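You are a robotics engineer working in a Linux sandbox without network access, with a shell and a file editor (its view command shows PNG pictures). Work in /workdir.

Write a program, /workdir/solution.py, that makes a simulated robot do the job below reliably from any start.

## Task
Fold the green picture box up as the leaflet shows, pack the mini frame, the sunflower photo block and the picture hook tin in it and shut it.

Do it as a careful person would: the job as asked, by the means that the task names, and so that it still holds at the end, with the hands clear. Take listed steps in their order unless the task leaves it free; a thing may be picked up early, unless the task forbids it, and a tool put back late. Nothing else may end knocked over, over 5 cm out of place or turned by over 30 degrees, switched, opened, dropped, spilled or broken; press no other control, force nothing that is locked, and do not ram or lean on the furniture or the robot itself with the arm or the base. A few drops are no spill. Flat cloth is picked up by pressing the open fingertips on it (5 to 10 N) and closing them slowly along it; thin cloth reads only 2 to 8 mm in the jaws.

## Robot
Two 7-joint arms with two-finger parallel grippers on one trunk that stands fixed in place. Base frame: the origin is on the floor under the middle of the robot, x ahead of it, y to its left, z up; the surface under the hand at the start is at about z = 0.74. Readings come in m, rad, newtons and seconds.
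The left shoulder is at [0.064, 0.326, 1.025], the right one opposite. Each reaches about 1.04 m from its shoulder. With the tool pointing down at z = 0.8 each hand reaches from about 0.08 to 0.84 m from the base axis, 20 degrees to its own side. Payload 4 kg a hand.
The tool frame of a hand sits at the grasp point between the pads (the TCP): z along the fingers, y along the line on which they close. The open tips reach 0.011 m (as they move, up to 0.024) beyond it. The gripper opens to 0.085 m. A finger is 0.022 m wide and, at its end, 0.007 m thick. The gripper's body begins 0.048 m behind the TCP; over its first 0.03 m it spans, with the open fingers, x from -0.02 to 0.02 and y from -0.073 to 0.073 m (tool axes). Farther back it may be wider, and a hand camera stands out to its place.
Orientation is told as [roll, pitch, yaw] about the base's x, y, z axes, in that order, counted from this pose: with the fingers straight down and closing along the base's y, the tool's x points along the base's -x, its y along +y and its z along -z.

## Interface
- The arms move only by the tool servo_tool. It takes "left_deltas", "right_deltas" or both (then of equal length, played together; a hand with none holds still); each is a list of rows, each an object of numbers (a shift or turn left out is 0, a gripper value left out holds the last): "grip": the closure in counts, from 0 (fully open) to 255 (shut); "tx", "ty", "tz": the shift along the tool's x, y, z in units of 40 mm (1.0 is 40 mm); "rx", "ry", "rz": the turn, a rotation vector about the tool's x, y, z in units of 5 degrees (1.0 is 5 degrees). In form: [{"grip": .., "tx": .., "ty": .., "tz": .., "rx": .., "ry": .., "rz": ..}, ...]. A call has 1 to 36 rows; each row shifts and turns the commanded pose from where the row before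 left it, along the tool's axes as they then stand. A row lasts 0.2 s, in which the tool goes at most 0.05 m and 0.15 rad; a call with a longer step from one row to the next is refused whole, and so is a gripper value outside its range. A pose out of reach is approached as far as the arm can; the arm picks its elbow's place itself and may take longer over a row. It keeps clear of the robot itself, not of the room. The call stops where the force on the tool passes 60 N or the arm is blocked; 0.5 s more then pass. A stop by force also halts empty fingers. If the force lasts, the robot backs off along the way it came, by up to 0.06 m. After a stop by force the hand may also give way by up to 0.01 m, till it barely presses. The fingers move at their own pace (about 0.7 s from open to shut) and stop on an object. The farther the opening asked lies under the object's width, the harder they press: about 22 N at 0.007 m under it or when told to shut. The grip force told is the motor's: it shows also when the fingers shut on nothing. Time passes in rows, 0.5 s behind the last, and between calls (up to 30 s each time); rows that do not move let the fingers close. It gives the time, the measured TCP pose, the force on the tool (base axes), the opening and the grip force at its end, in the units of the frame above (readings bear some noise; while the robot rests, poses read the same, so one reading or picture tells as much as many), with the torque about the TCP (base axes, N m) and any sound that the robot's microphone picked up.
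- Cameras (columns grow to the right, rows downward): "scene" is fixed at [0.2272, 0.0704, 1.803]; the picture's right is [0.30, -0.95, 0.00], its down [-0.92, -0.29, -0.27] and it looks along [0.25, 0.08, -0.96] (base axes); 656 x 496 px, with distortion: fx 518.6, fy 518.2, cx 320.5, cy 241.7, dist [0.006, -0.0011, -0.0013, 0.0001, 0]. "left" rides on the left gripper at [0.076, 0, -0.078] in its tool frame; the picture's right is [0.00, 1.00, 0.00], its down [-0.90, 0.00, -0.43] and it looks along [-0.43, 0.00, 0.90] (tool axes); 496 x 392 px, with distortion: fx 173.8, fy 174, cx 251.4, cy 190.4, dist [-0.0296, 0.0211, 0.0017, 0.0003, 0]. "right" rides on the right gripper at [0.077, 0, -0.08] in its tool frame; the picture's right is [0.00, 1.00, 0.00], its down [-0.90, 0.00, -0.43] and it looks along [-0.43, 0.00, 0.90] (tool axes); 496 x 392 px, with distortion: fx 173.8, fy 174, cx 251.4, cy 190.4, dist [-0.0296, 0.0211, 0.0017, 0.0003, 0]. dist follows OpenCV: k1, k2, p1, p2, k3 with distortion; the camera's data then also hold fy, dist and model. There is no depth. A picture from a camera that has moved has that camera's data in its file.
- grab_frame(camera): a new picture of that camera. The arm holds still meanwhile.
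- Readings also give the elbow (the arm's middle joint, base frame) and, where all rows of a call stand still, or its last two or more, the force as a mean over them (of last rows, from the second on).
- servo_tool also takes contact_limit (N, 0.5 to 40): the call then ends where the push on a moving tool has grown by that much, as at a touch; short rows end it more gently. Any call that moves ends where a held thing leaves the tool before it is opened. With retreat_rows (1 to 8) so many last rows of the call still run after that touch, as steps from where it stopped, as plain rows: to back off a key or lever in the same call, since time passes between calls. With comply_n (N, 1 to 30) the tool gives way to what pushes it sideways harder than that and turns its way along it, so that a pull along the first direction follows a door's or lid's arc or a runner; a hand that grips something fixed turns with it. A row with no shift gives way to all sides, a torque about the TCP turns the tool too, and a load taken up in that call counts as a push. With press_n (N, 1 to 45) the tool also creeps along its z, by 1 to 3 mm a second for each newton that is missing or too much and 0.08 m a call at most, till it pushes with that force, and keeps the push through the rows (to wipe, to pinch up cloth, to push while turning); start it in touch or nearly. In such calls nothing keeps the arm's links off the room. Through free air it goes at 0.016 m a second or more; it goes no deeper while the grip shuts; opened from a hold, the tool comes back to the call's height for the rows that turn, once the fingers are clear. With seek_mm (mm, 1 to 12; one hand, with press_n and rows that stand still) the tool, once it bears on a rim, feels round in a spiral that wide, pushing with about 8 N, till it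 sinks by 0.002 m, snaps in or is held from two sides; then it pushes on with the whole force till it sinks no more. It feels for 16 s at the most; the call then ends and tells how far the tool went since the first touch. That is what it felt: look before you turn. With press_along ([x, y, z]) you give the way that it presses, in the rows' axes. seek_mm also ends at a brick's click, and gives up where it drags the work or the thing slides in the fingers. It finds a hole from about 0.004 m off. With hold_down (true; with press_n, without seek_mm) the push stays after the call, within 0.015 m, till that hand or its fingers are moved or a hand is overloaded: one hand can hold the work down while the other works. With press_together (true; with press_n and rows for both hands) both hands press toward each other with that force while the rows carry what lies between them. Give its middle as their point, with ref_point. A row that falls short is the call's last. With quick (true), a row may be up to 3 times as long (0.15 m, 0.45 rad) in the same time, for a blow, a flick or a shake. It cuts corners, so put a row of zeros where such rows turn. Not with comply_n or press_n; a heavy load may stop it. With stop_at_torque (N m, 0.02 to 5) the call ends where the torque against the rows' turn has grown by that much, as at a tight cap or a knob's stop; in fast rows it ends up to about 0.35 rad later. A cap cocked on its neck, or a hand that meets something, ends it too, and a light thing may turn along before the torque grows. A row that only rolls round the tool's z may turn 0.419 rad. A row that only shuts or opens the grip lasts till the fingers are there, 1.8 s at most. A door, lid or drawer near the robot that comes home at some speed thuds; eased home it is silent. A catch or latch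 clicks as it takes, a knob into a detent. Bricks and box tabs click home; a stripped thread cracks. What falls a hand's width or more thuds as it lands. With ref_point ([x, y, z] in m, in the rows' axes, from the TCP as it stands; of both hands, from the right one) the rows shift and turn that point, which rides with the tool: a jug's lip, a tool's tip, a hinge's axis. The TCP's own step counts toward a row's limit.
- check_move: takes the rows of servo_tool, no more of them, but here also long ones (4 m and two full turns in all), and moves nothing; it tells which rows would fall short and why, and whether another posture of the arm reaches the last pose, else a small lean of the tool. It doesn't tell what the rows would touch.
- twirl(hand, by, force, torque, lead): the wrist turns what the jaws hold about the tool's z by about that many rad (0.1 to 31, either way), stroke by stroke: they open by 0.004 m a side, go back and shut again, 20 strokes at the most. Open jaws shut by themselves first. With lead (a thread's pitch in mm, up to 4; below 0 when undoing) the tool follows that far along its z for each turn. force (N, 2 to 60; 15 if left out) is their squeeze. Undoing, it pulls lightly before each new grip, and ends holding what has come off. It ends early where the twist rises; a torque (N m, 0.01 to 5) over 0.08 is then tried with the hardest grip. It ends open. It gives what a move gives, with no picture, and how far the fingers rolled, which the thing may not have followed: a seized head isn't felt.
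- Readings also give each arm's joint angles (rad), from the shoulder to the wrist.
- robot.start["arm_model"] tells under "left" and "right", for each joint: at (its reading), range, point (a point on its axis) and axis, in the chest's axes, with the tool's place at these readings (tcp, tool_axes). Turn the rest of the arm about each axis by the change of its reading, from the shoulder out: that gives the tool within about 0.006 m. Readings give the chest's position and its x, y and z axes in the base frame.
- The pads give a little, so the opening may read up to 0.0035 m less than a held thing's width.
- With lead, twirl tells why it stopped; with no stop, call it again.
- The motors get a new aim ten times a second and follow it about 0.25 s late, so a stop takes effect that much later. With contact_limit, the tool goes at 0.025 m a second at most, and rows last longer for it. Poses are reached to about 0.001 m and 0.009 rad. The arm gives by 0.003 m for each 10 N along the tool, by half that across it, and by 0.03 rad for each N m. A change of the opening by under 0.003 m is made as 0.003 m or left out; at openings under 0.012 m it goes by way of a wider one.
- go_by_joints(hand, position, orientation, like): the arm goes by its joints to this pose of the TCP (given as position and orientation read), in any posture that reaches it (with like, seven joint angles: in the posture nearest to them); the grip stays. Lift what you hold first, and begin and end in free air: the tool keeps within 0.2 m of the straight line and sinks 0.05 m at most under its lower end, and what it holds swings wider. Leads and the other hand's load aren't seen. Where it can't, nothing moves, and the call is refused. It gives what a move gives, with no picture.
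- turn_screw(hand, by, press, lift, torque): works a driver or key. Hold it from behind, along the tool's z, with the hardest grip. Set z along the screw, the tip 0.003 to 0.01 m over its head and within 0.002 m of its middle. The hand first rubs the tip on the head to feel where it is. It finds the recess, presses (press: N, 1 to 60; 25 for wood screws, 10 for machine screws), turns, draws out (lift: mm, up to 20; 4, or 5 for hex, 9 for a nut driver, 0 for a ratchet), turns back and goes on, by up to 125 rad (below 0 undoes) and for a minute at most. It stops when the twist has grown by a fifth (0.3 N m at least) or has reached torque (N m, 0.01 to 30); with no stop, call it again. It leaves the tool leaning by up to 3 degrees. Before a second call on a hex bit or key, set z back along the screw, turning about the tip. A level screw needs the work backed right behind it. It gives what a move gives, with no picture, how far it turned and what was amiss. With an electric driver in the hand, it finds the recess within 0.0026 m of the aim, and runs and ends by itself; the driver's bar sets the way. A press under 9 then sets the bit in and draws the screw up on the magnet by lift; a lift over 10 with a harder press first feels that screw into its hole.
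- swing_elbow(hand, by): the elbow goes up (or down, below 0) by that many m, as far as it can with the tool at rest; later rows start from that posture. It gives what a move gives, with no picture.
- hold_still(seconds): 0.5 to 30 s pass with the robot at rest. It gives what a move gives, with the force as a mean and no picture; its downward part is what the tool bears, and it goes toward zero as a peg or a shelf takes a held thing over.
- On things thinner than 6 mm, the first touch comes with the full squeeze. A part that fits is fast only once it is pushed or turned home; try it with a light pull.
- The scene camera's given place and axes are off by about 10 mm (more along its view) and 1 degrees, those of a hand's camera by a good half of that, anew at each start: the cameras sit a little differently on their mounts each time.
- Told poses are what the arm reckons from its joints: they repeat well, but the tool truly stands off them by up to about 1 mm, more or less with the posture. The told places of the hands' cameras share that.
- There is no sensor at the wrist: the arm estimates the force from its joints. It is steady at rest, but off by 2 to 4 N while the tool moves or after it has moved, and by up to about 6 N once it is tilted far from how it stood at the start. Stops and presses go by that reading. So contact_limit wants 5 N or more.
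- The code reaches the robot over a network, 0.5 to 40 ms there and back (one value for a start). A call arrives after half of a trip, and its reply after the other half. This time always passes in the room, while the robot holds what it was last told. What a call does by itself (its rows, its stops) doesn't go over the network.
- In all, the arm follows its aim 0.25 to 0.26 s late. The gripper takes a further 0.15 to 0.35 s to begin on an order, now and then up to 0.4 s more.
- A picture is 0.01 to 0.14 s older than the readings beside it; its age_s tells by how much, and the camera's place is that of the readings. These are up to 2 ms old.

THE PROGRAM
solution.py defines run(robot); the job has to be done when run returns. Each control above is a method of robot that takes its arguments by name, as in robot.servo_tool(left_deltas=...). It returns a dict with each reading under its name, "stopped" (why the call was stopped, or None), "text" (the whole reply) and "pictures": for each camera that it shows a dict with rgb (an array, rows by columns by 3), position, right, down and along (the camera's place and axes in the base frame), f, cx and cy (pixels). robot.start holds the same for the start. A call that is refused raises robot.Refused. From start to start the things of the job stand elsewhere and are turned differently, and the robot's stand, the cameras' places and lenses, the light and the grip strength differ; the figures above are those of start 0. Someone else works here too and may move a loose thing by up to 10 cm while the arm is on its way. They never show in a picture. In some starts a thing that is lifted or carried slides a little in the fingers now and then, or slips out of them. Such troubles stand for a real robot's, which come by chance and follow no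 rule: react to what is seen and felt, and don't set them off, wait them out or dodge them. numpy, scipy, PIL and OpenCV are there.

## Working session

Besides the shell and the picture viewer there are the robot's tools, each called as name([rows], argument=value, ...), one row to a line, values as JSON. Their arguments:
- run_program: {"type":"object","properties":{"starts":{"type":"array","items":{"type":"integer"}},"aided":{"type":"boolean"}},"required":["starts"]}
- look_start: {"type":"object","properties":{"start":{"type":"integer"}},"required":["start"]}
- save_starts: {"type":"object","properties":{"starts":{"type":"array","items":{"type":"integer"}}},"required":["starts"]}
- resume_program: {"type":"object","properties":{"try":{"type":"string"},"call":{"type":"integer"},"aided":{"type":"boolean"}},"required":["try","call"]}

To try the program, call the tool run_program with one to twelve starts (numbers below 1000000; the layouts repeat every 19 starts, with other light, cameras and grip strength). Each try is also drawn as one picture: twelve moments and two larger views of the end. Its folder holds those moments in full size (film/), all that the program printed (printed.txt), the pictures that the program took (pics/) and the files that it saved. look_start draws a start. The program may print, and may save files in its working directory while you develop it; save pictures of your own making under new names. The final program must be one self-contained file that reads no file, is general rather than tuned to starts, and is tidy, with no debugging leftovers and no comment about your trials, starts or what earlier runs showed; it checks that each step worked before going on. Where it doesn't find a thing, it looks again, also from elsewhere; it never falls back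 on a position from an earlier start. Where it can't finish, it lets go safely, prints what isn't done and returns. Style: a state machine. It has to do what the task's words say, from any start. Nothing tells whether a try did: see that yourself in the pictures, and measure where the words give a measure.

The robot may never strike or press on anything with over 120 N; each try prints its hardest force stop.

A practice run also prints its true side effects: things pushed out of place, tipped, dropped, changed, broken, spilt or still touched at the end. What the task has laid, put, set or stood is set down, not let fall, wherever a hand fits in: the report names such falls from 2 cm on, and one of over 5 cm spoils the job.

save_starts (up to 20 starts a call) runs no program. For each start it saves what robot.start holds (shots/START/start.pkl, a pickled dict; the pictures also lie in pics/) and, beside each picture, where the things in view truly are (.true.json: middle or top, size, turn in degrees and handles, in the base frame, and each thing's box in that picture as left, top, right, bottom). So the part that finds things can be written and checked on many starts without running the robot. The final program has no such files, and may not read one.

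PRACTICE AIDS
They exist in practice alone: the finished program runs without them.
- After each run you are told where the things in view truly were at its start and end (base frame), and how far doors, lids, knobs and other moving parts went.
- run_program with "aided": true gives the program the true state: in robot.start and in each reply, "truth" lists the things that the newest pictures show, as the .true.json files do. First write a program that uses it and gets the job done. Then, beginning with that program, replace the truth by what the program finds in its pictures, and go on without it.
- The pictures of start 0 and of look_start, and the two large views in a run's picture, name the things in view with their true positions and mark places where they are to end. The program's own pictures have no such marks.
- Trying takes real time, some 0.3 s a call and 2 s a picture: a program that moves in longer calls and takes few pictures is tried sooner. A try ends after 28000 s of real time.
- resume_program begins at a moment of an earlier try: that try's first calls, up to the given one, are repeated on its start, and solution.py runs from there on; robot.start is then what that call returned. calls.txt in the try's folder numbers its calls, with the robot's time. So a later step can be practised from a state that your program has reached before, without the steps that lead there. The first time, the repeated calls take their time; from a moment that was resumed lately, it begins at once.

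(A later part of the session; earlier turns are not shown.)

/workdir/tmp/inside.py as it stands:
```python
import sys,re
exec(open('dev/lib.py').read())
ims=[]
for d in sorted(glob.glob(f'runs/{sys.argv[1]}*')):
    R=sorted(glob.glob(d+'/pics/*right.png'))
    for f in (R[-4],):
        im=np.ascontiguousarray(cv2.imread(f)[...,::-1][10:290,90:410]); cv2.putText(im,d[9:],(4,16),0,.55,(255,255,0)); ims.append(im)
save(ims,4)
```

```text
truly, parts that move: green picture box back wall turns from 90 (shut) to 0 (open) degrees: -0 at the start, -1 to 89.1 on the way, 88.6 at the end; green picture box left side turns from 90 (shut) to 0 (open) degrees: 0 at the start, 0 to 145.8 on the way, 89.4 at the end; green picture box right side turns from 90 (shut) to 0 (open) degrees: 0 at the start, 0 to 143.3 on the way, 89.4 at the end; green picture box left back ear turns from 90 (shut) to 0 (open) degrees: 0 at the start, -26.6 to 155.7 on the way, 89.5 at the end; green picture box right back ear turns from 90 (shut) to 0 (open) degrees: 0 at the start, -19.5 to 154.4 on the way, 89.5 at the end; green picture box front wall turns from 90 (shut) to 0 (open) degrees: -0 at the start, -0 to 93.3 on the way, 89.5 at the end; green picture box inner wall turns from 90 (shut) to 0 (open) degrees: 0 at the start, 0 to 121.4 on the way, 89.9 at the end; green picture box lid turns from 90 (shut) to 0 (open) degrees: 0 at the start, -0.2 to 92.7 on the way, 92.7 at the end
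The box is folded, packed and shut.

start 5018: the program ran to its end; ended at 814 s after 337 calls; force stops 0; side effects: none; picture: runs/082_start5018/film.png
truly, at the start (base frame, m): green picture box middle [0.461, 0.18, 0.741], turned 14.0 degrees; mini frame middle [0.658, -0.119, 0.748], turned 79.0 degrees; green picture box inside top [0.461, 0.182, 0.743], turned 14.0 degrees; sunflower photo block middle [0.352, -0.155, 0.748], turned -65.0 degrees; picture hook tin middle [0.366, -0.056, 0.748], turned -59.0 degrees; green picture box right back ear middle [0.55, 0.333, 0.741], turned to 0.0 degrees (shut 90.0, open 0.0); green picture box back wall middle [0.43, 0.304, 0.741], turned to -0.0 degrees (shut 90.0, open 0.0); green picture box inner wall middle [0.507, -0.002, 0.741], turned to -0.0 degrees (shut 90.0, open 0.0); green picture box right lid wing middle [0.509, 0.455, 0.741], turned to 0.0 degrees (shut 90.0, open 0.0); green picture box right side middle [0.581, 0.21, 0.741], turned to 0.0 degrees (shut 90.0, open 0.0); green picture box wall top middle [0.5, 0.026, 0.741], turned to -0.0 degrees (shut 90.0, open 0.0); minute hand middle [0.617, -0.404, 0.826], turned to 0.0 degrees (shut 0.0, open 360.0); green picture box lid middle [0.4, 0.424, 0.741], turned to 0.0 degrees (shut 90.0, open 0.0); green picture box front wall middle [0.493, 0.055, 0.741], turned to -0.0 degrees (shut 90.0, open 0.0); mantel clock middle [0.65, -0.395, 0.809], turned -90.0 degrees; green picture box left front ear middle [0.373, 0.026, 0.741], turned to -0.0 degrees (shut 90.0, open 0.0)
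truly, at the end (base frame, m): green picture box wall top middle [0.474, 0.003, 0.795], turned to 88.2 degrees (shut 90.0, open 0.0); green picture box lid middle [0.504, 0.103, 0.792], turned to 92.3 degrees (shut 90.0, open 0.0); green picture box front wall middle [0.473, 0.0, 0.768], turned to 89.5 degrees (shut 90.0, open 0.0); green picture box inner wall middle [0.475, 0.007, 0.769], turned to 91.0 degrees (shut 90.0, open 0.0); green picture box lid flap middle [0.476, 0.01, 0.767], turned to 87.7 degrees (shut 90.0, open 0.0); green picture box back wall middle [0.532, 0.195, 0.768], turned to 89.4 degrees (shut 90.0, open 0.0); green picture box right front ear middle [0.539, -0.016, 0.768], turned to 89.6 degrees (shut 90.0, open 0.0); green picture box right lid wing middle [0.591, 0.074, 0.77], turned to 92.6 degrees (shut 90.0, open 0.0); green picture box left lid wing middle [0.416, 0.126, 0.77], turned to 92.4 degrees (shut 90.0, open 0.0); green picture box right side middle [0.595, 0.07, 0.768], turned to 89.4 degrees (shut 90.0, open 0.0); green picture box left side middle [0.41, 0.125, 0.768], turned to 89.5 degrees (shut 90.0, open 0.0); green picture box leaflet middle [0.903, 0.058, 0.873], turned -85.0 degrees; mantel clock middle [0.65, -0.395, 0.809], turned -90.0 degrees; winding key middle [0.7, -0.395, 0.818], turned to 0.0 degrees (shut 0.0, open 360.0)
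truly, parts that move: green picture box right back ear turns from 90 (shut) to 0 (open) degrees: 0 at the start, -21.8 to 154.7 on the way, 89.6 at the end; green picture box back wall turns from 90 (shut) to 0 (open) degrees: -0 at the start, -2 to 90.5 on the way, 89.4 at the end; green picture box inner wall turns from 90 (shut) to 0 (open) degrees: -0 at the start, -0 to 121.9 on the way, 91 at the end; green picture box right lid wing turns from 90 (shut) to 0 (open) degrees: 0 at the start, -0.3 to 157.7 on the way, 92.6 at the end; green picture box right side turns from 90 (shut) to 0 (open) degrees: 0 at the start, 0 to 144.2 on the way, 89.4 at the end; green picture box wall top turns from 90 (shut) to 0 (open) degrees: -0 at the start, -0 to 93.9 on the way, 88.2 at the end; minute hand turns from 0 (shut) to 360 (open) degrees: 0 at the start, 0 to 0 on the way, 0 at the end; green picture box lid turns from 90 (shut) to 0 (open) degrees: 0 at the start, -0.8 to 92.3 on the way, 92.3 at the end
The box is folded, packed and shut.

start 5019: the program ran to its end; ended at 800 s after 335 calls; force stops 0; side effects: none; picture: runs/082_start5019/film.png
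truly, at the start (base frame, m): green picture box middle [0.533, 0.106, 0.741], turned 3.0 degrees; mini frame middle [0.491, -0.18, 0.748], turned -103.0 degrees; green picture box inside top [0.533, 0.108, 0.743], turned 3.0 degrees; sunflower photo block middle [0.765, -0.099, 0.748], turned -86.0 degrees; picture hook tin middle [0.789, -0.248, 0.748], turned -133.0 degrees; green picture box left side middle [0.41, 0.1, 0.741], turned to 0.0 degrees (shut 90.0, open 0.0); green picture box left back ear middle [0.404, 0.227, 0.741], turned to 0.0 degrees (shut 90.0, open 0.0); green picture box inner wall middle [0.542, -0.081, 0.741], turned to 0.0 degrees (shut 90.0, open 0.0); green picture box back wall middle [0.527, 0.234, 0.741], turned to -0.0 degrees (shut 90.0, open 0.0); green picture box left front ear middle [0.417, -0.027, 0.741], turned to -0.0 degrees (shut 90.0, open 0.0); green picture box wall top middle [0.541, -0.052, 0.741], turned to -0.0 degrees (shut 90.0, open 0.0); green picture box front wall middle [0.54, -0.022, 0.741], turned to -0.0 degrees (shut 90.0, open 0.0); green picture box right side middle [0.656, 0.112, 0.741], turned to 0.0 degrees (shut 90.0, open 0.0); green picture box right front ear middle [0.662, -0.015, 0.741], turned to -0.0 degrees (shut 90.0, open 0.0); green picture box right back ear middle [0.65, 0.239, 0.741], turned to 0.0 degrees (shut 90.0, open 0.0); green picture box left lid wing middle [0.408, 0.355, 0.741], turned to 0.0 degrees (shut 90.0, open 0.0)
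truly, at the end (base frame, m): green picture box middle [0.529, 0.027, 0.741], turned 1.0 degrees; green picture box wall top middle [0.53, -0.071, 0.794], turned to 90.9 degrees (shut 90.0, open 0.0); green picture box lid middle [0.529, 0.034, 0.792], turned to 93.8 degrees (shut 90.0, open 0.0); green picture box front wall middle [0.53, -0.075, 0.768], turned to 89.5 degrees (shut 90.0, open 0.0); green picture box inner wall middle [0.53, -0.067, 0.768], turned to 88.3 degrees (shut 90.0, open 0.0); green picture box lid flap middle [0.53, -0.063, 0.766], turned to 86.0 degrees (shut 90.0, open 0.0); green picture box back wall middle [0.527, 0.13, 0.768], turned to 87.9 degrees (shut 90.0, open 0.0); green picture box right front ear middle [0.597, -0.07, 0.768], turned to 89.6 degrees (shut 90.0, open 0.0); green picture box left lid wing middle [0.437, 0.03, 0.77], turned to 91.6 degrees (shut 90.0, open 0.0); green picture box right lid wing middle [0.619, 0.032, 0.77], turned to 94.1 degrees (shut 90.0, open 0.0); green picture box left side middle [0.432, 0.026, 0.768], turned to 89.5 degrees (shut 90.0, open 0.0); green picture box right side middle [0.625, 0.028, 0.768], turned to 89.5 degrees (shut 90.0, open 0.0); mantel clock middle [0.75, -0.445, 0.809], turned -90.0 degrees; green picture box leaflet middle [0.913, 0.206, 0.873], turned -79.0 degrees; winding key middle [0.8, -0.445, 0.818], turned to 0.0 degrees (shut 0.0, open 360.0)
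truly, parts that move: green picture box left side turns from 90 (shut) to 0 (open) degrees: 0 at the start, 0 to 145.6 on the way, 89.5 at the end; green picture box left back ear turns from 90 (shut) to 0 (open) degrees: 0 at the start, -25.9 to 155.9 on the way, 89.5 at the end; green picture box inner wall turns from 90 (shut) to 0 (open) degrees: 0 at the start, 0 to 109.6 on the way, 88.3 at the end; green picture box back wall turns from 90 (shut) to 0 (open) degrees: -0 at the start, -1.1 to 88.3 on the way, 87.9 at the end; green picture box left front ear turns from 90 (shut) to 0 (open) degrees: -0 at the start, -26 to 146.7 on the way, 89.6 at the end; green picture box wall top turns from 90 (shut) to 0 (open) degrees: -0 at the start, -0 to 98.3 on the way, 90.9 at the end; green picture box front wall turns from 90 (shut) to 0 (open) degrees: -0 at the start, -0 to 93.7 on the way, 89.5 at the end; green picture box right side turns from 90 (shut) to 0 (open) degrees: 0 at the start, 0 to 145 on the way, 89.5 at the end
The box is folded, packed and shut.

start 5020: the program ran to its end; ended at 802 s after 337 calls; force stops 0; side effects: none; picture: runs/082_start5020/film.png
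truly, at the start (base frame, m): green picture box middle [0.597, 0.294, 0.741], turned -7.0 degrees; mini frame middle [0.484, -0.004, 0.748], turned 146.0 degrees; green picture box inside top [0.597, 0.296, 0.743], turned -7.0 degrees; sunflower photo block middle [0.636, -0.077, 0.748], turned -18.0 degrees; picture hook tin middle [0.804, -0.032, 0.748], turned 157.0 degrees; green picture box left side middle [0.475, 0.31, 0.741], turned to 0.0 degrees (shut 90.0, open 0.0); green picture box left front ear middle [0.458, 0.183, 0.741], turned to -0.0 degrees (shut 90.0, open 0.0); mantel clock middle [0.7, -0.295, 0.809], turned -90.0 degrees; green picture box left back ear middle [0.492, 0.436, 0.741], turned to 0.0 degrees (shut 90.0, open 0.0); green picture box front wall middle [0.58, 0.167, 0.741], turned to -0.0 degrees (shut 90.0, open 0.0); green picture box wall top middle [0.576, 0.137, 0.741], turned to -0.0 degrees (shut 90.0, open 0.0); green picture box inner wall middle [0.573, 0.108, 0.741], turned to 0.0 degrees (shut 90.0, open 0.0); green picture box back wall middle [0.614, 0.421, 0.741], turned to -0.0 degrees (shut 90.0, open 0.0); green picture box right side middle [0.719, 0.278, 0.741], turned to 0.0 degrees (shut 90.0, open 0.0); small spray bottle trigger middle [0.88, -0.291, 0.92], turned to -0.0 degrees (shut 0.0, open 20.0); green picture box right front ear middle [0.702, 0.151, 0.741], turned to -0.0 degrees (shut 90.0, open 0.0)
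truly, at the end (base frame, m): green picture box wall top middle [0.477, 0.105, 0.795], turned to 85.6 degrees (shut 90.0, open 0.0); green picture box lid middle [0.504, 0.206, 0.793], turned to 92.5 degrees (shut 90.0, open 0.0); green picture box front wall middle [0.476, 0.102, 0.768], turned to 89.5 degrees (shut 90.0, open 0.0); green picture box inner wall middle [0.478, 0.109, 0.769], turned to 93.6 degrees (shut 90.0, open 0.0); green picture box lid flap middle [0.479, 0.113, 0.769], turned to 87.4 degrees (shut 90.0, open 0.0); green picture box back wall middle [0.528, 0.299, 0.768], turned to 88.5 degrees (shut 90.0, open 0.0); green picture box left lid wing middle [0.415, 0.227, 0.772], turned to 92.3 degrees (shut 90.0, open 0.0); green picture box right lid wing middle [0.591, 0.18, 0.772], turned to 92.9 degrees (shut 90.0, open 0.0); green picture box left side middle [0.409, 0.225, 0.768], turned to 89.4 degrees (shut 90.0, open 0.0); green picture box right side middle [0.596, 0.175, 0.768], turned to 89.4 degrees (shut 90.0, open 0.0); green picture box leaflet middle [0.896, 0.293, 0.873], turned -96.0 degrees; mantel clock middle [0.7, -0.295, 0.809], turned -90.0 degrees
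truly, parts that move: green picture box left side turns from 90 (shut) to 0 (open) degrees: 0 at the start, 0 to 145 on the way, 89.4 at the end; green picture box left front ear turns from 90 (shut) to 0 (open) degrees: -0 at the start, -24.4 to 148 on the way, 89.6 at the end; green picture box left back ear turns from 90 (shut) to 0 (open) degrees: 0 at the start, -24.3 to 155.6 on the way, 89.5 at the end; green picture box front wall turns from 90 (shut) to 0 (open) degrees: -0 at the start, -0 to 93.3 on the way, 89.5 at the end; green picture box wall top turns from 90 (shut) to 0 (open) degrees: -0 at the start, -0 to 89.7 on the way, 85.6 at the end; green picture box inner wall turns from 90 (shut) to 0 (open) degrees: 0 at the start, 0 to 123.4 on the way, 93.6 at the end; green picture box back wall turns from 90 (shut) to 0 (open) degrees: -0 at the start, -0.3 to 89.5 on the way, 88.5 at the end; green picture box right side turns from 90 (shut) to 0 (open) degrees: 0 at the start, 0 to 144.5 on the way, 89.4 at the end
The box is folded, packed and shut.

start 5021: the program ran to its end; ended at 894 s after 352 calls; force stops 0; side effects: none; picture: runs/082_start5021/film.png
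truly, at the start (base frame, m): green picture box middle [0.647, 0.175, 0.741], turned 17.0 degrees; mini frame middle [0.537, -0.145, 0.748], turned 138.0 degrees; green picture box inside top [0.647, 0.177, 0.743], turned 17.0 degrees; sunflower photo block middle [0.647, -0.092, 0.748], turned 87.0 degrees; picture hook tin middle [0.75, -0.118, 0.748], turned -48.0 degrees; green picture box left back ear middle [0.492, 0.261, 0.741], turned to 0.0 degrees (shut 90.0, open 0.0); green picture box left side middle [0.529, 0.139, 0.741], turned to 0.0 degrees (shut 90.0, open 0.0); green picture box back wall middle [0.609, 0.298, 0.741], turned to -0.0 degrees (shut 90.0, open 0.0); green picture box left lid wing middle [0.464, 0.385, 0.741], turned to 0.0 degrees (shut 90.0, open 0.0); green picture box left front ear middle [0.567, 0.017, 0.741], turned to -0.0 degrees (shut 90.0, open 0.0); green picture box lid middle [0.573, 0.415, 0.741], turned to 0.0 degrees (shut 90.0, open 0.0); mantel clock middle [0.8, -0.345, 0.809], turned -90.0 degrees; green picture box inner wall middle [0.703, -0.004, 0.741], turned to 0.0 degrees (shut 90.0, open 0.0); green picture box front wall middle [0.685, 0.053, 0.741], turned to -0.0 degrees (shut 90.0, open 0.0); green picture box right back ear middle [0.727, 0.334, 0.741], turned to 0.0 degrees (shut 90.0, open 0.0); green picture box wall top middle [0.694, 0.024, 0.741], turned to -0.0 degrees (shut 90.0, open 0.0)
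truly, at the end (base frame, m): green picture box wall top middle [0.62, 0.058, 0.795], turned to 88.9 degrees (shut 90.0, open 0.0); green picture box lid middle [0.592, 0.158, 0.793], turned to 91.3 degrees (shut 90.0, open 0.0); green picture box front wall middle [0.621, 0.055, 0.768], turned to 89.5 degrees (shut 90.0, open 0.0); green picture box inner wall middle [0.619, 0.062, 0.769], turned to 90.3 degrees (shut 90.0, open 0.0); green picture box lid flap middle [0.618, 0.065, 0.77], turned to 88.9 degrees (shut 90.0, open 0.0); green picture box back wall middle [0.565, 0.251, 0.768], turned to 89.5 degrees (shut 90.0, open 0.0); green picture box right front ear middle [0.685, 0.077, 0.768], turned to 89.6 degrees (shut 90.0, open 0.0); green picture box right lid wing middle [0.68, 0.18, 0.772], turned to 91.8 degrees (shut 90.0, open 0.0); green picture box left lid wing middle [0.504, 0.13, 0.772], turned to 90.0 degrees (shut 90.0, open 0.0); green picture box right side middle [0.686, 0.18, 0.768], turned to 89.3 degrees (shut 90.0, open 0.0); green picture box left side middle [0.5, 0.126, 0.768], turned to 89.4 degrees (shut 90.0, open 0.0); mantel clock middle [0.8, -0.345, 0.809], turned -90.0 degrees; green picture box leaflet middle [0.987, 0.179, 0.873], turned -77.0 degrees; winding key middle [0.85, -0.345, 0.818], turned to 0.0 degrees (shut 0.0, open 360.0)
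truly, parts that move: green picture box left back ear turns from 90 (shut) to 0 (open) degrees: 0 at the start, -27.9 to 155.7 on the way, 90.6 at the end; green picture box left side turns from 90 (shut) to 0 (open) degrees: 0 at the start, 0 to 146.7 on the way, 89.4 at the end; green picture box back wall turns from 90 (shut) to 0 (open) degrees: -0 at the start, -0.4 to 90.5 on the way, 89.5 at the end; green picture box left lid wing turns from 90 (shut) to 0 (open) degrees: 0 at the start, -0.5 to 153.1 on the way, 90 at the end; green picture box left front ear turns from 90 (shut) to 0 (open) degrees: -0 at the start, -27.9 to 148.4 on the way, 89.6 at the end; green picture box lid turns from 90 (shut) to 0 (open) degrees: 0 at the start, -0.2 to 91.3 on the way, 91.3 at the end; green picture box inner wall turns from 90 (shut) to 0 (open) degrees: 0 at the start, 0 to 120.7 on the way, 90.3 at the end; green picture box front wall turns from 90 (shut) to 0 (open) degrees: -0 at the start, -0 to 93.2 on the way, 89.5 at the end
Could not lay them in the box: the sunflower photo block is not in the jaws
The box is folded, packed and shut.

start 5022: the program ran to its end; ended at 812 s after 331 calls; force stops 0; side effects: none; picture: runs/082_start5022/film.png
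truly, at the start (base frame, m): green picture box middle [0.626, 0.141, 0.741], turned 10.0 degrees; mini frame middle [0.525, -0.208, 0.748], turned -82.0 degrees; green picture box inside top [0.626, 0.142, 0.743], turned 10.0 degrees; sunflower photo block middle [0.731, -0.229, 0.748], turned -123.0 degrees; picture hook tin middle [0.502, -0.111, 0.748], turned -25.0 degrees; green picture box left side middle [0.505, 0.119, 0.741], turned to 0.0 degrees (shut 90.0, open 0.0); green picture box left back ear middle [0.483, 0.245, 0.741], turned to 0.0 degrees (shut 90.0, open 0.0); green picture box left front ear middle [0.527, -0.006, 0.741], turned to -0.0 degrees (shut 90.0, open 0.0); green picture box inner wall middle [0.659, -0.044, 0.741], turned to 0.0 degrees (shut 90.0, open 0.0); green picture box back wall middle [0.603, 0.267, 0.741], turned to -0.0 degrees (shut 90.0, open 0.0); green picture box wall top middle [0.654, -0.015, 0.741], turned to -0.0 degrees (shut 90.0, open 0.0); green picture box left lid wing middle [0.47, 0.372, 0.741], turned to 0.0 degrees (shut 90.0, open 0.0); green picture box front wall middle [0.649, 0.014, 0.741], turned to -0.0 degrees (shut 90.0, open 0.0); mantel clock middle [0.75, -0.445, 0.809], turned -90.0 degrees; green picture box lid middle [0.582, 0.388, 0.741], turned to 0.0 degrees (shut 90.0, open 0.0); winding key middle [0.8, -0.445, 0.818], turned to 0.0 degrees (shut 0.0, open 360.0)
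truly, at the end (base frame, m): green picture box wall top middle [0.524, -0.047, 0.795], turned to 88.4 degrees (shut 90.0, open 0.0); green picture box lid middle [0.547, 0.055, 0.792], turned to 92.6 degrees (shut 90.0, open 0.0); green picture box front wall middle [0.523, -0.05, 0.768], turned to 89.5 degrees (shut 90.0, open 0.0); green picture box inner wall middle [0.525, -0.043, 0.769], turned to 90.9 degrees (shut 90.0, open 0.0); green picture box lid flap middle [0.526, -0.039, 0.767], turned to 87.5 degrees (shut 90.0, open 0.0); green picture box back wall middle [0.569, 0.149, 0.768], turned to 89.1 degrees (shut 90.0, open 0.0); green picture box right front ear middle [0.59, -0.062, 0.768], turned to 89.6 degrees (shut 90.0, open 0.0); green picture box left lid wing middle [0.457, 0.073, 0.77], turned to 90.0 degrees (shut 90.0, open 0.0); green picture box right lid wing middle [0.635, 0.032, 0.771], turned to 92.3 degrees (shut 90.0, open 0.0); green picture box left side middle [0.452, 0.071, 0.768], turned to 89.5 degrees (shut 90.0, open 0.0); green picture box right side middle [0.64, 0.028, 0.768], turned to 89.4 degrees (shut 90.0, open 0.0); green picture box leaflet middle [0.948, 0.169, 0.873], turned -97.0 degrees; mantel clock middle [0.75, -0.445, 0.809], turned -90.0 degrees
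truly, parts that move: green picture box left side turns from 90 (shut) to 0 (open) degrees: 0 at the start, 0 to 146 on the way, 89.5 at the end; green picture box left back ear turns from 90 (shut) to 0 (open) degrees: 0 at the start, -27.2 to 155.2 on the way, 89.6 at the end; green picture box left front ear turns from 90 (shut) to 0 (open) degrees: -0 at the start, -27.2 to 145.9 on the way, 89.6 at the end; green picture box inner wall turns from 90 (shut) to 0 (open) degrees: 0 at the start, 0 to 120.1 on the way, 90.9 at the end; green picture box back wall turns from 90 (shut) to 0 (open) degrees: -0 at the start, -0.3 to 89.6 on the way, 89.1 at the end; green picture box wall top turns from 90 (shut) to 0 (open) degrees: -0 at the start, -0 to 93.9 on the way, 88.4 at the end; green picture box left lid wing turns from 90 (shut) to 0 (open) degrees: 0 at the start, -0.2 to 152.8 on the way, 90 at the end; green picture box front wall turns from 90 (shut) to 0 (open) degrees: -0 at the start, -0 to 93.2 on the way, 89.5 at the end
The box is folded, packed and shut.

start 5023: the program ran to its end; ended at 905 s after 379 calls; force stops 0; side effects: none; picture: runs/082_start5023/film.png
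truly, at the start (base frame, m): green picture box middle [0.503, 0.269, 0.741], turned 13.0 degrees; mini frame middle [0.482, -0.156, 0.748], turned 107.0 degrees; green picture box inside top [0.503, 0.271, 0.743], turned 13.0 degrees; sunflower photo block middle [0.694, -0.084, 0.748], turned 87.0 degrees; picture hook tin middle [0.554, -0.049, 0.748], turned 126.0 degrees; green picture box right back ear middle [0.594, 0.421, 0.741], turned to 0.0 degrees (shut 90.0, open 0.0); green picture box back wall middle [0.474, 0.394, 0.741], turned to -0.0 degrees (shut 90.0, open 0.0); green picture box inner wall middle [0.546, 0.087, 0.741], turned to -0.0 degrees (shut 90.0, open 0.0); green picture box right side middle [0.623, 0.297, 0.741], turned to 0.0 degrees (shut 90.0, open 0.0); green picture box wall top middle [0.539, 0.115, 0.741], turned to -0.0 degrees (shut 90.0, open 0.0); minute hand middle [0.667, -0.354, 0.826], turned to 0.0 degrees (shut 0.0, open 360.0); green picture box right lid wing middle [0.555, 0.543, 0.741], turned to 0.0 degrees (shut 90.0, open 0.0); green picture box lid middle [0.446, 0.514, 0.741], turned to -0.0 degrees (shut 90.0, open 0.0); green picture box front wall middle [0.532, 0.144, 0.741], turned to -0.0 degrees (shut 90.0, open 0.0); green picture box left front ear middle [0.412, 0.117, 0.741], turned to -0.0 degrees (shut 90.0, open 0.0); mantel clock middle [0.7, -0.345, 0.809], turned -90.0 degrees
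truly, at the end (base frame, m): green picture box middle [0.508, 0.161, 0.741], turned -20.0 degrees; green picture box wall top middle [0.474, 0.068, 0.795], turned to 87.1 degrees (shut 90.0, open 0.0); green picture box lid middle [0.51, 0.166, 0.793], turned to 91.6 degrees (shut 90.0, open 0.0); green picture box front wall middle [0.473, 0.065, 0.768], turned to 89.5 degrees (shut 90.0, open 0.0); green picture box inner wall middle [0.475, 0.072, 0.769], turned to 92.1 degrees (shut 90.0, open 0.0); green picture box lid flap middle [0.476, 0.075, 0.769], turned to 88.6 degrees (shut 90.0, open 0.0); green picture box back wall middle [0.543, 0.256, 0.768], turned to 89.6 degrees (shut 90.0, open 0.0); green picture box right front ear middle [0.537, 0.045, 0.768], turned to 89.6 degrees (shut 90.0, open 0.0); green picture box left lid wing middle [0.422, 0.194, 0.772], turned to 89.5 degrees (shut 90.0, open 0.0); green picture box right lid wing middle [0.595, 0.131, 0.772], turned to 89.9 degrees (shut 90.0, open 0.0); green picture box left side middle [0.417, 0.194, 0.768], turned to 89.4 degrees (shut 90.0, open 0.0); green picture box right side middle [0.599, 0.127, 0.768], turned to 89.4 degrees (shut 90.0, open 0.0); green picture box leaflet middle [0.889, 0.274, 0.873], turned -76.0 degrees
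truly, parts that move: green picture box right back ear turns from 90 (shut) to 0 (open) degrees: 0 at the start, -23.8 to 152.7 on the way, 89.6 at the end; green picture box back wall turns from 90 (shut) to 0 (open) degrees: -0 at the start, -0.4 to 90.5 on the way, 89.6 at the end; green picture box inner wall turns from 90 (shut) to 0 (open) degrees: -0 at the start, -0 to 121.6 on the way, 92.1 at the end; green picture box right side turns from 90 (shut) to 0 (open) degrees: 0 at the start, 0 to 144.9 on the way, 89.4 at the end; green picture box wall top turns from 90 (shut) to 0 (open) degrees: -0 at the start, -0 to 92.4 on the way, 87.1 at the end; minute hand turns from 0 (shut) to 360 (open) degrees: 0 at the start, 0 to 0 on the way, 0 at the end; green picture box right lid wing turns from 90 (shut) to 0 (open) degrees: 0 at the start, 0 to 163.9 on the way, 89.9 at the end; green picture box lid turns from 90 (shut) to 0 (open) degrees: -0 at the start, -0.2 to 91.6 on the way, 91.6 at the end
Could not fold the near side up: the near side stands at 0 degrees only
The box is folded, packed and shut.
```

```bash
cd /workdir && export OMP_NUM_THREADS=1 OPENBLAS_NUM_THREADS=1 && python3 tmp/inside.py 082 && python3 - <<'EOF'
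import glob, cv2, numpy as np
tiles = []
for d in sorted(glob.glob('runs/082_start*')):
    im = cv2.imread(sorted(glob.glob(d + '/film/*.png'))[-1])
    im = cv2.resize(im, (400, 300), interpolation=cv2.INTER_AREA)
    cv2.putText(im, d[-4:], (4, 18), 0, 0.6, (0, 255, 255), 2)
    tiles.append(im)
cv2.imwrite('tmp/b.png', np.vstack([np.hstack(tiles[i:i+4]) for i in (0, 4, 8)]))
EOF
cmp solution.py runs/082_start5023/solution.py && echo "solution.py = the tried file"
grep -nE "open\(|pickle|imread|imwrite|truth|np\.load|TODO|debug" solution.py; grep -n "print(" solution.py; grep -h "Could not\|did not" runs/077_start*/printed.txt runs/082_start*/printed.txt | cut -c1-130
```

```text
solution.py = the tried file
1429:                print(f"Could not {state.value}: {trouble}")
1431:        print("The box is folded, packed and shut.")
1444:        print("Not done: " + "; ".join(step.value for step in states[states.index(state):-1]) + ".")
1445:        print("Not packed: " + (", ".join(name for name in THINGS if name not in self.packed) or "nothing") + ".")
1461:                print(f"The {hand} hand did not come free: {trouble}")
Could not fold the near side up: stopped in row 3 (right hand): the arm was blocked; the commanded pose is now the measured one
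Could not fold the back ears in: stopped in row 7 (right hand): the force on the tool passed its limit at 60 N (the readings are f
Could not lay them in the box: the picture hook tin is not in the jaws
Could not fold the back ears in: stopped in row 9 (right hand): the force on the tool passed its limit at 60 N (the readings are f
Could not lay them in the box: the sunflower photo block is not in the jaws
Could not fold the near side up: the near side stands at 0 degrees only
```

View /workdir/tmp/a.png

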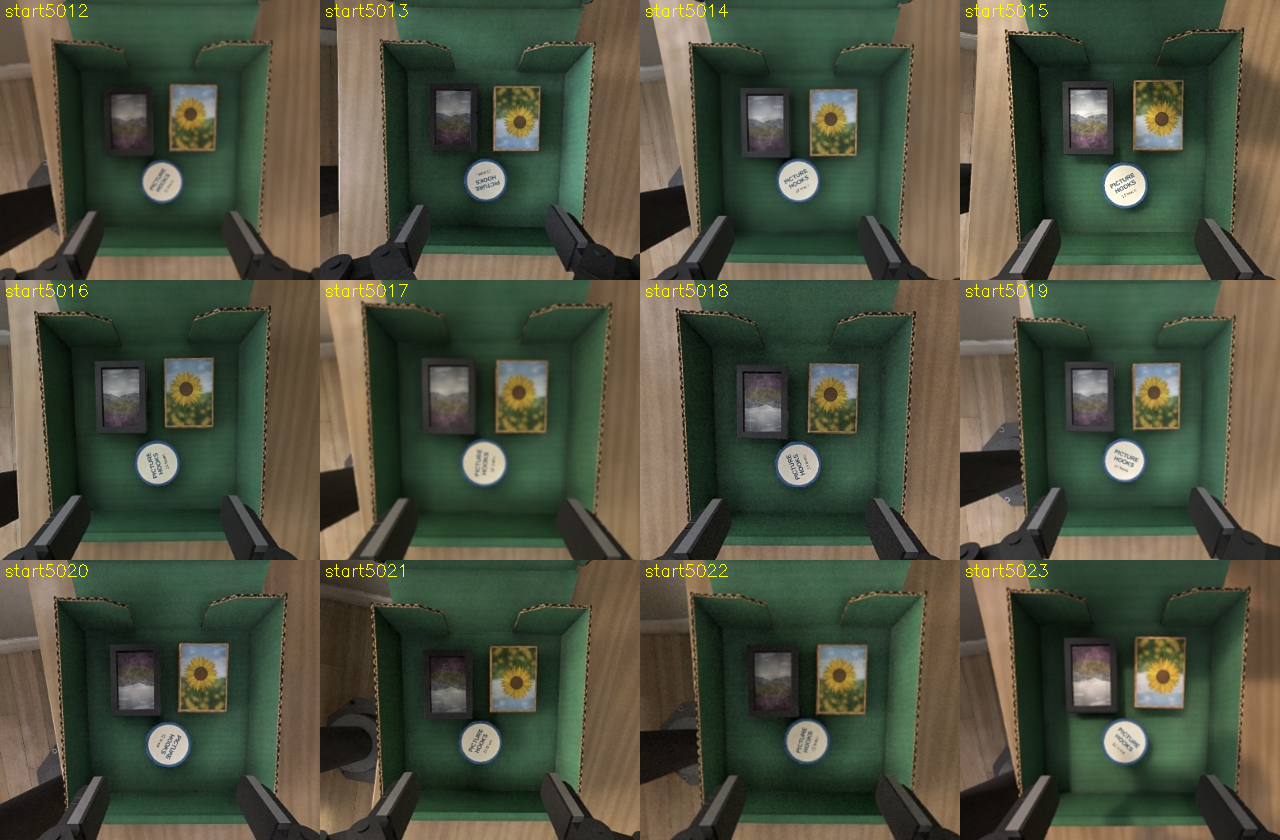

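View /workdir/tmp/b.png

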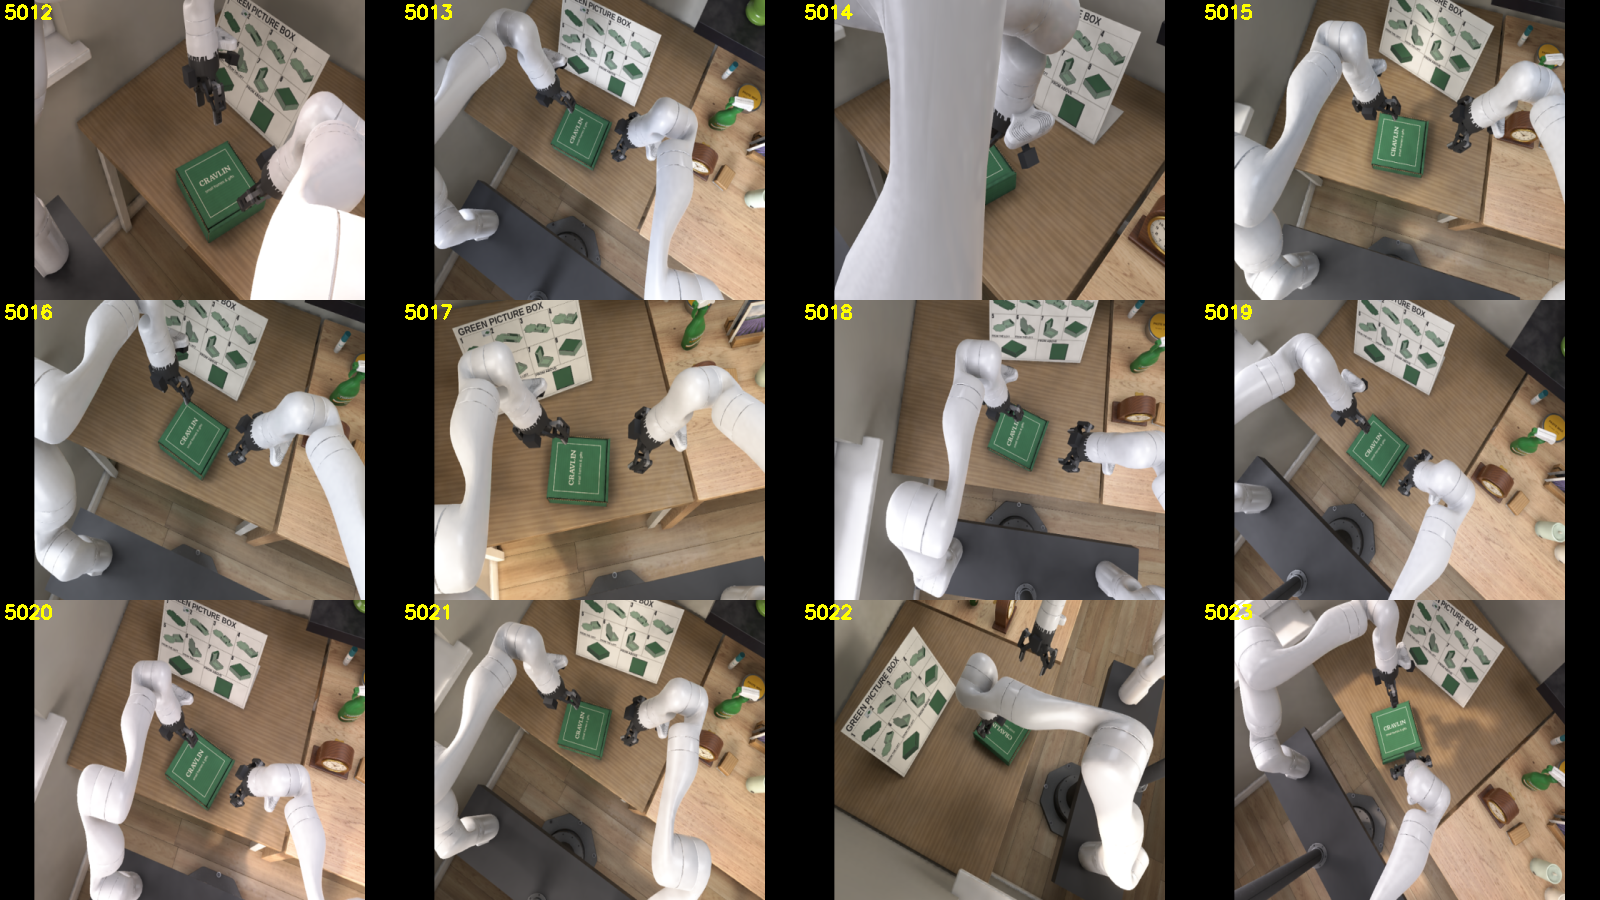

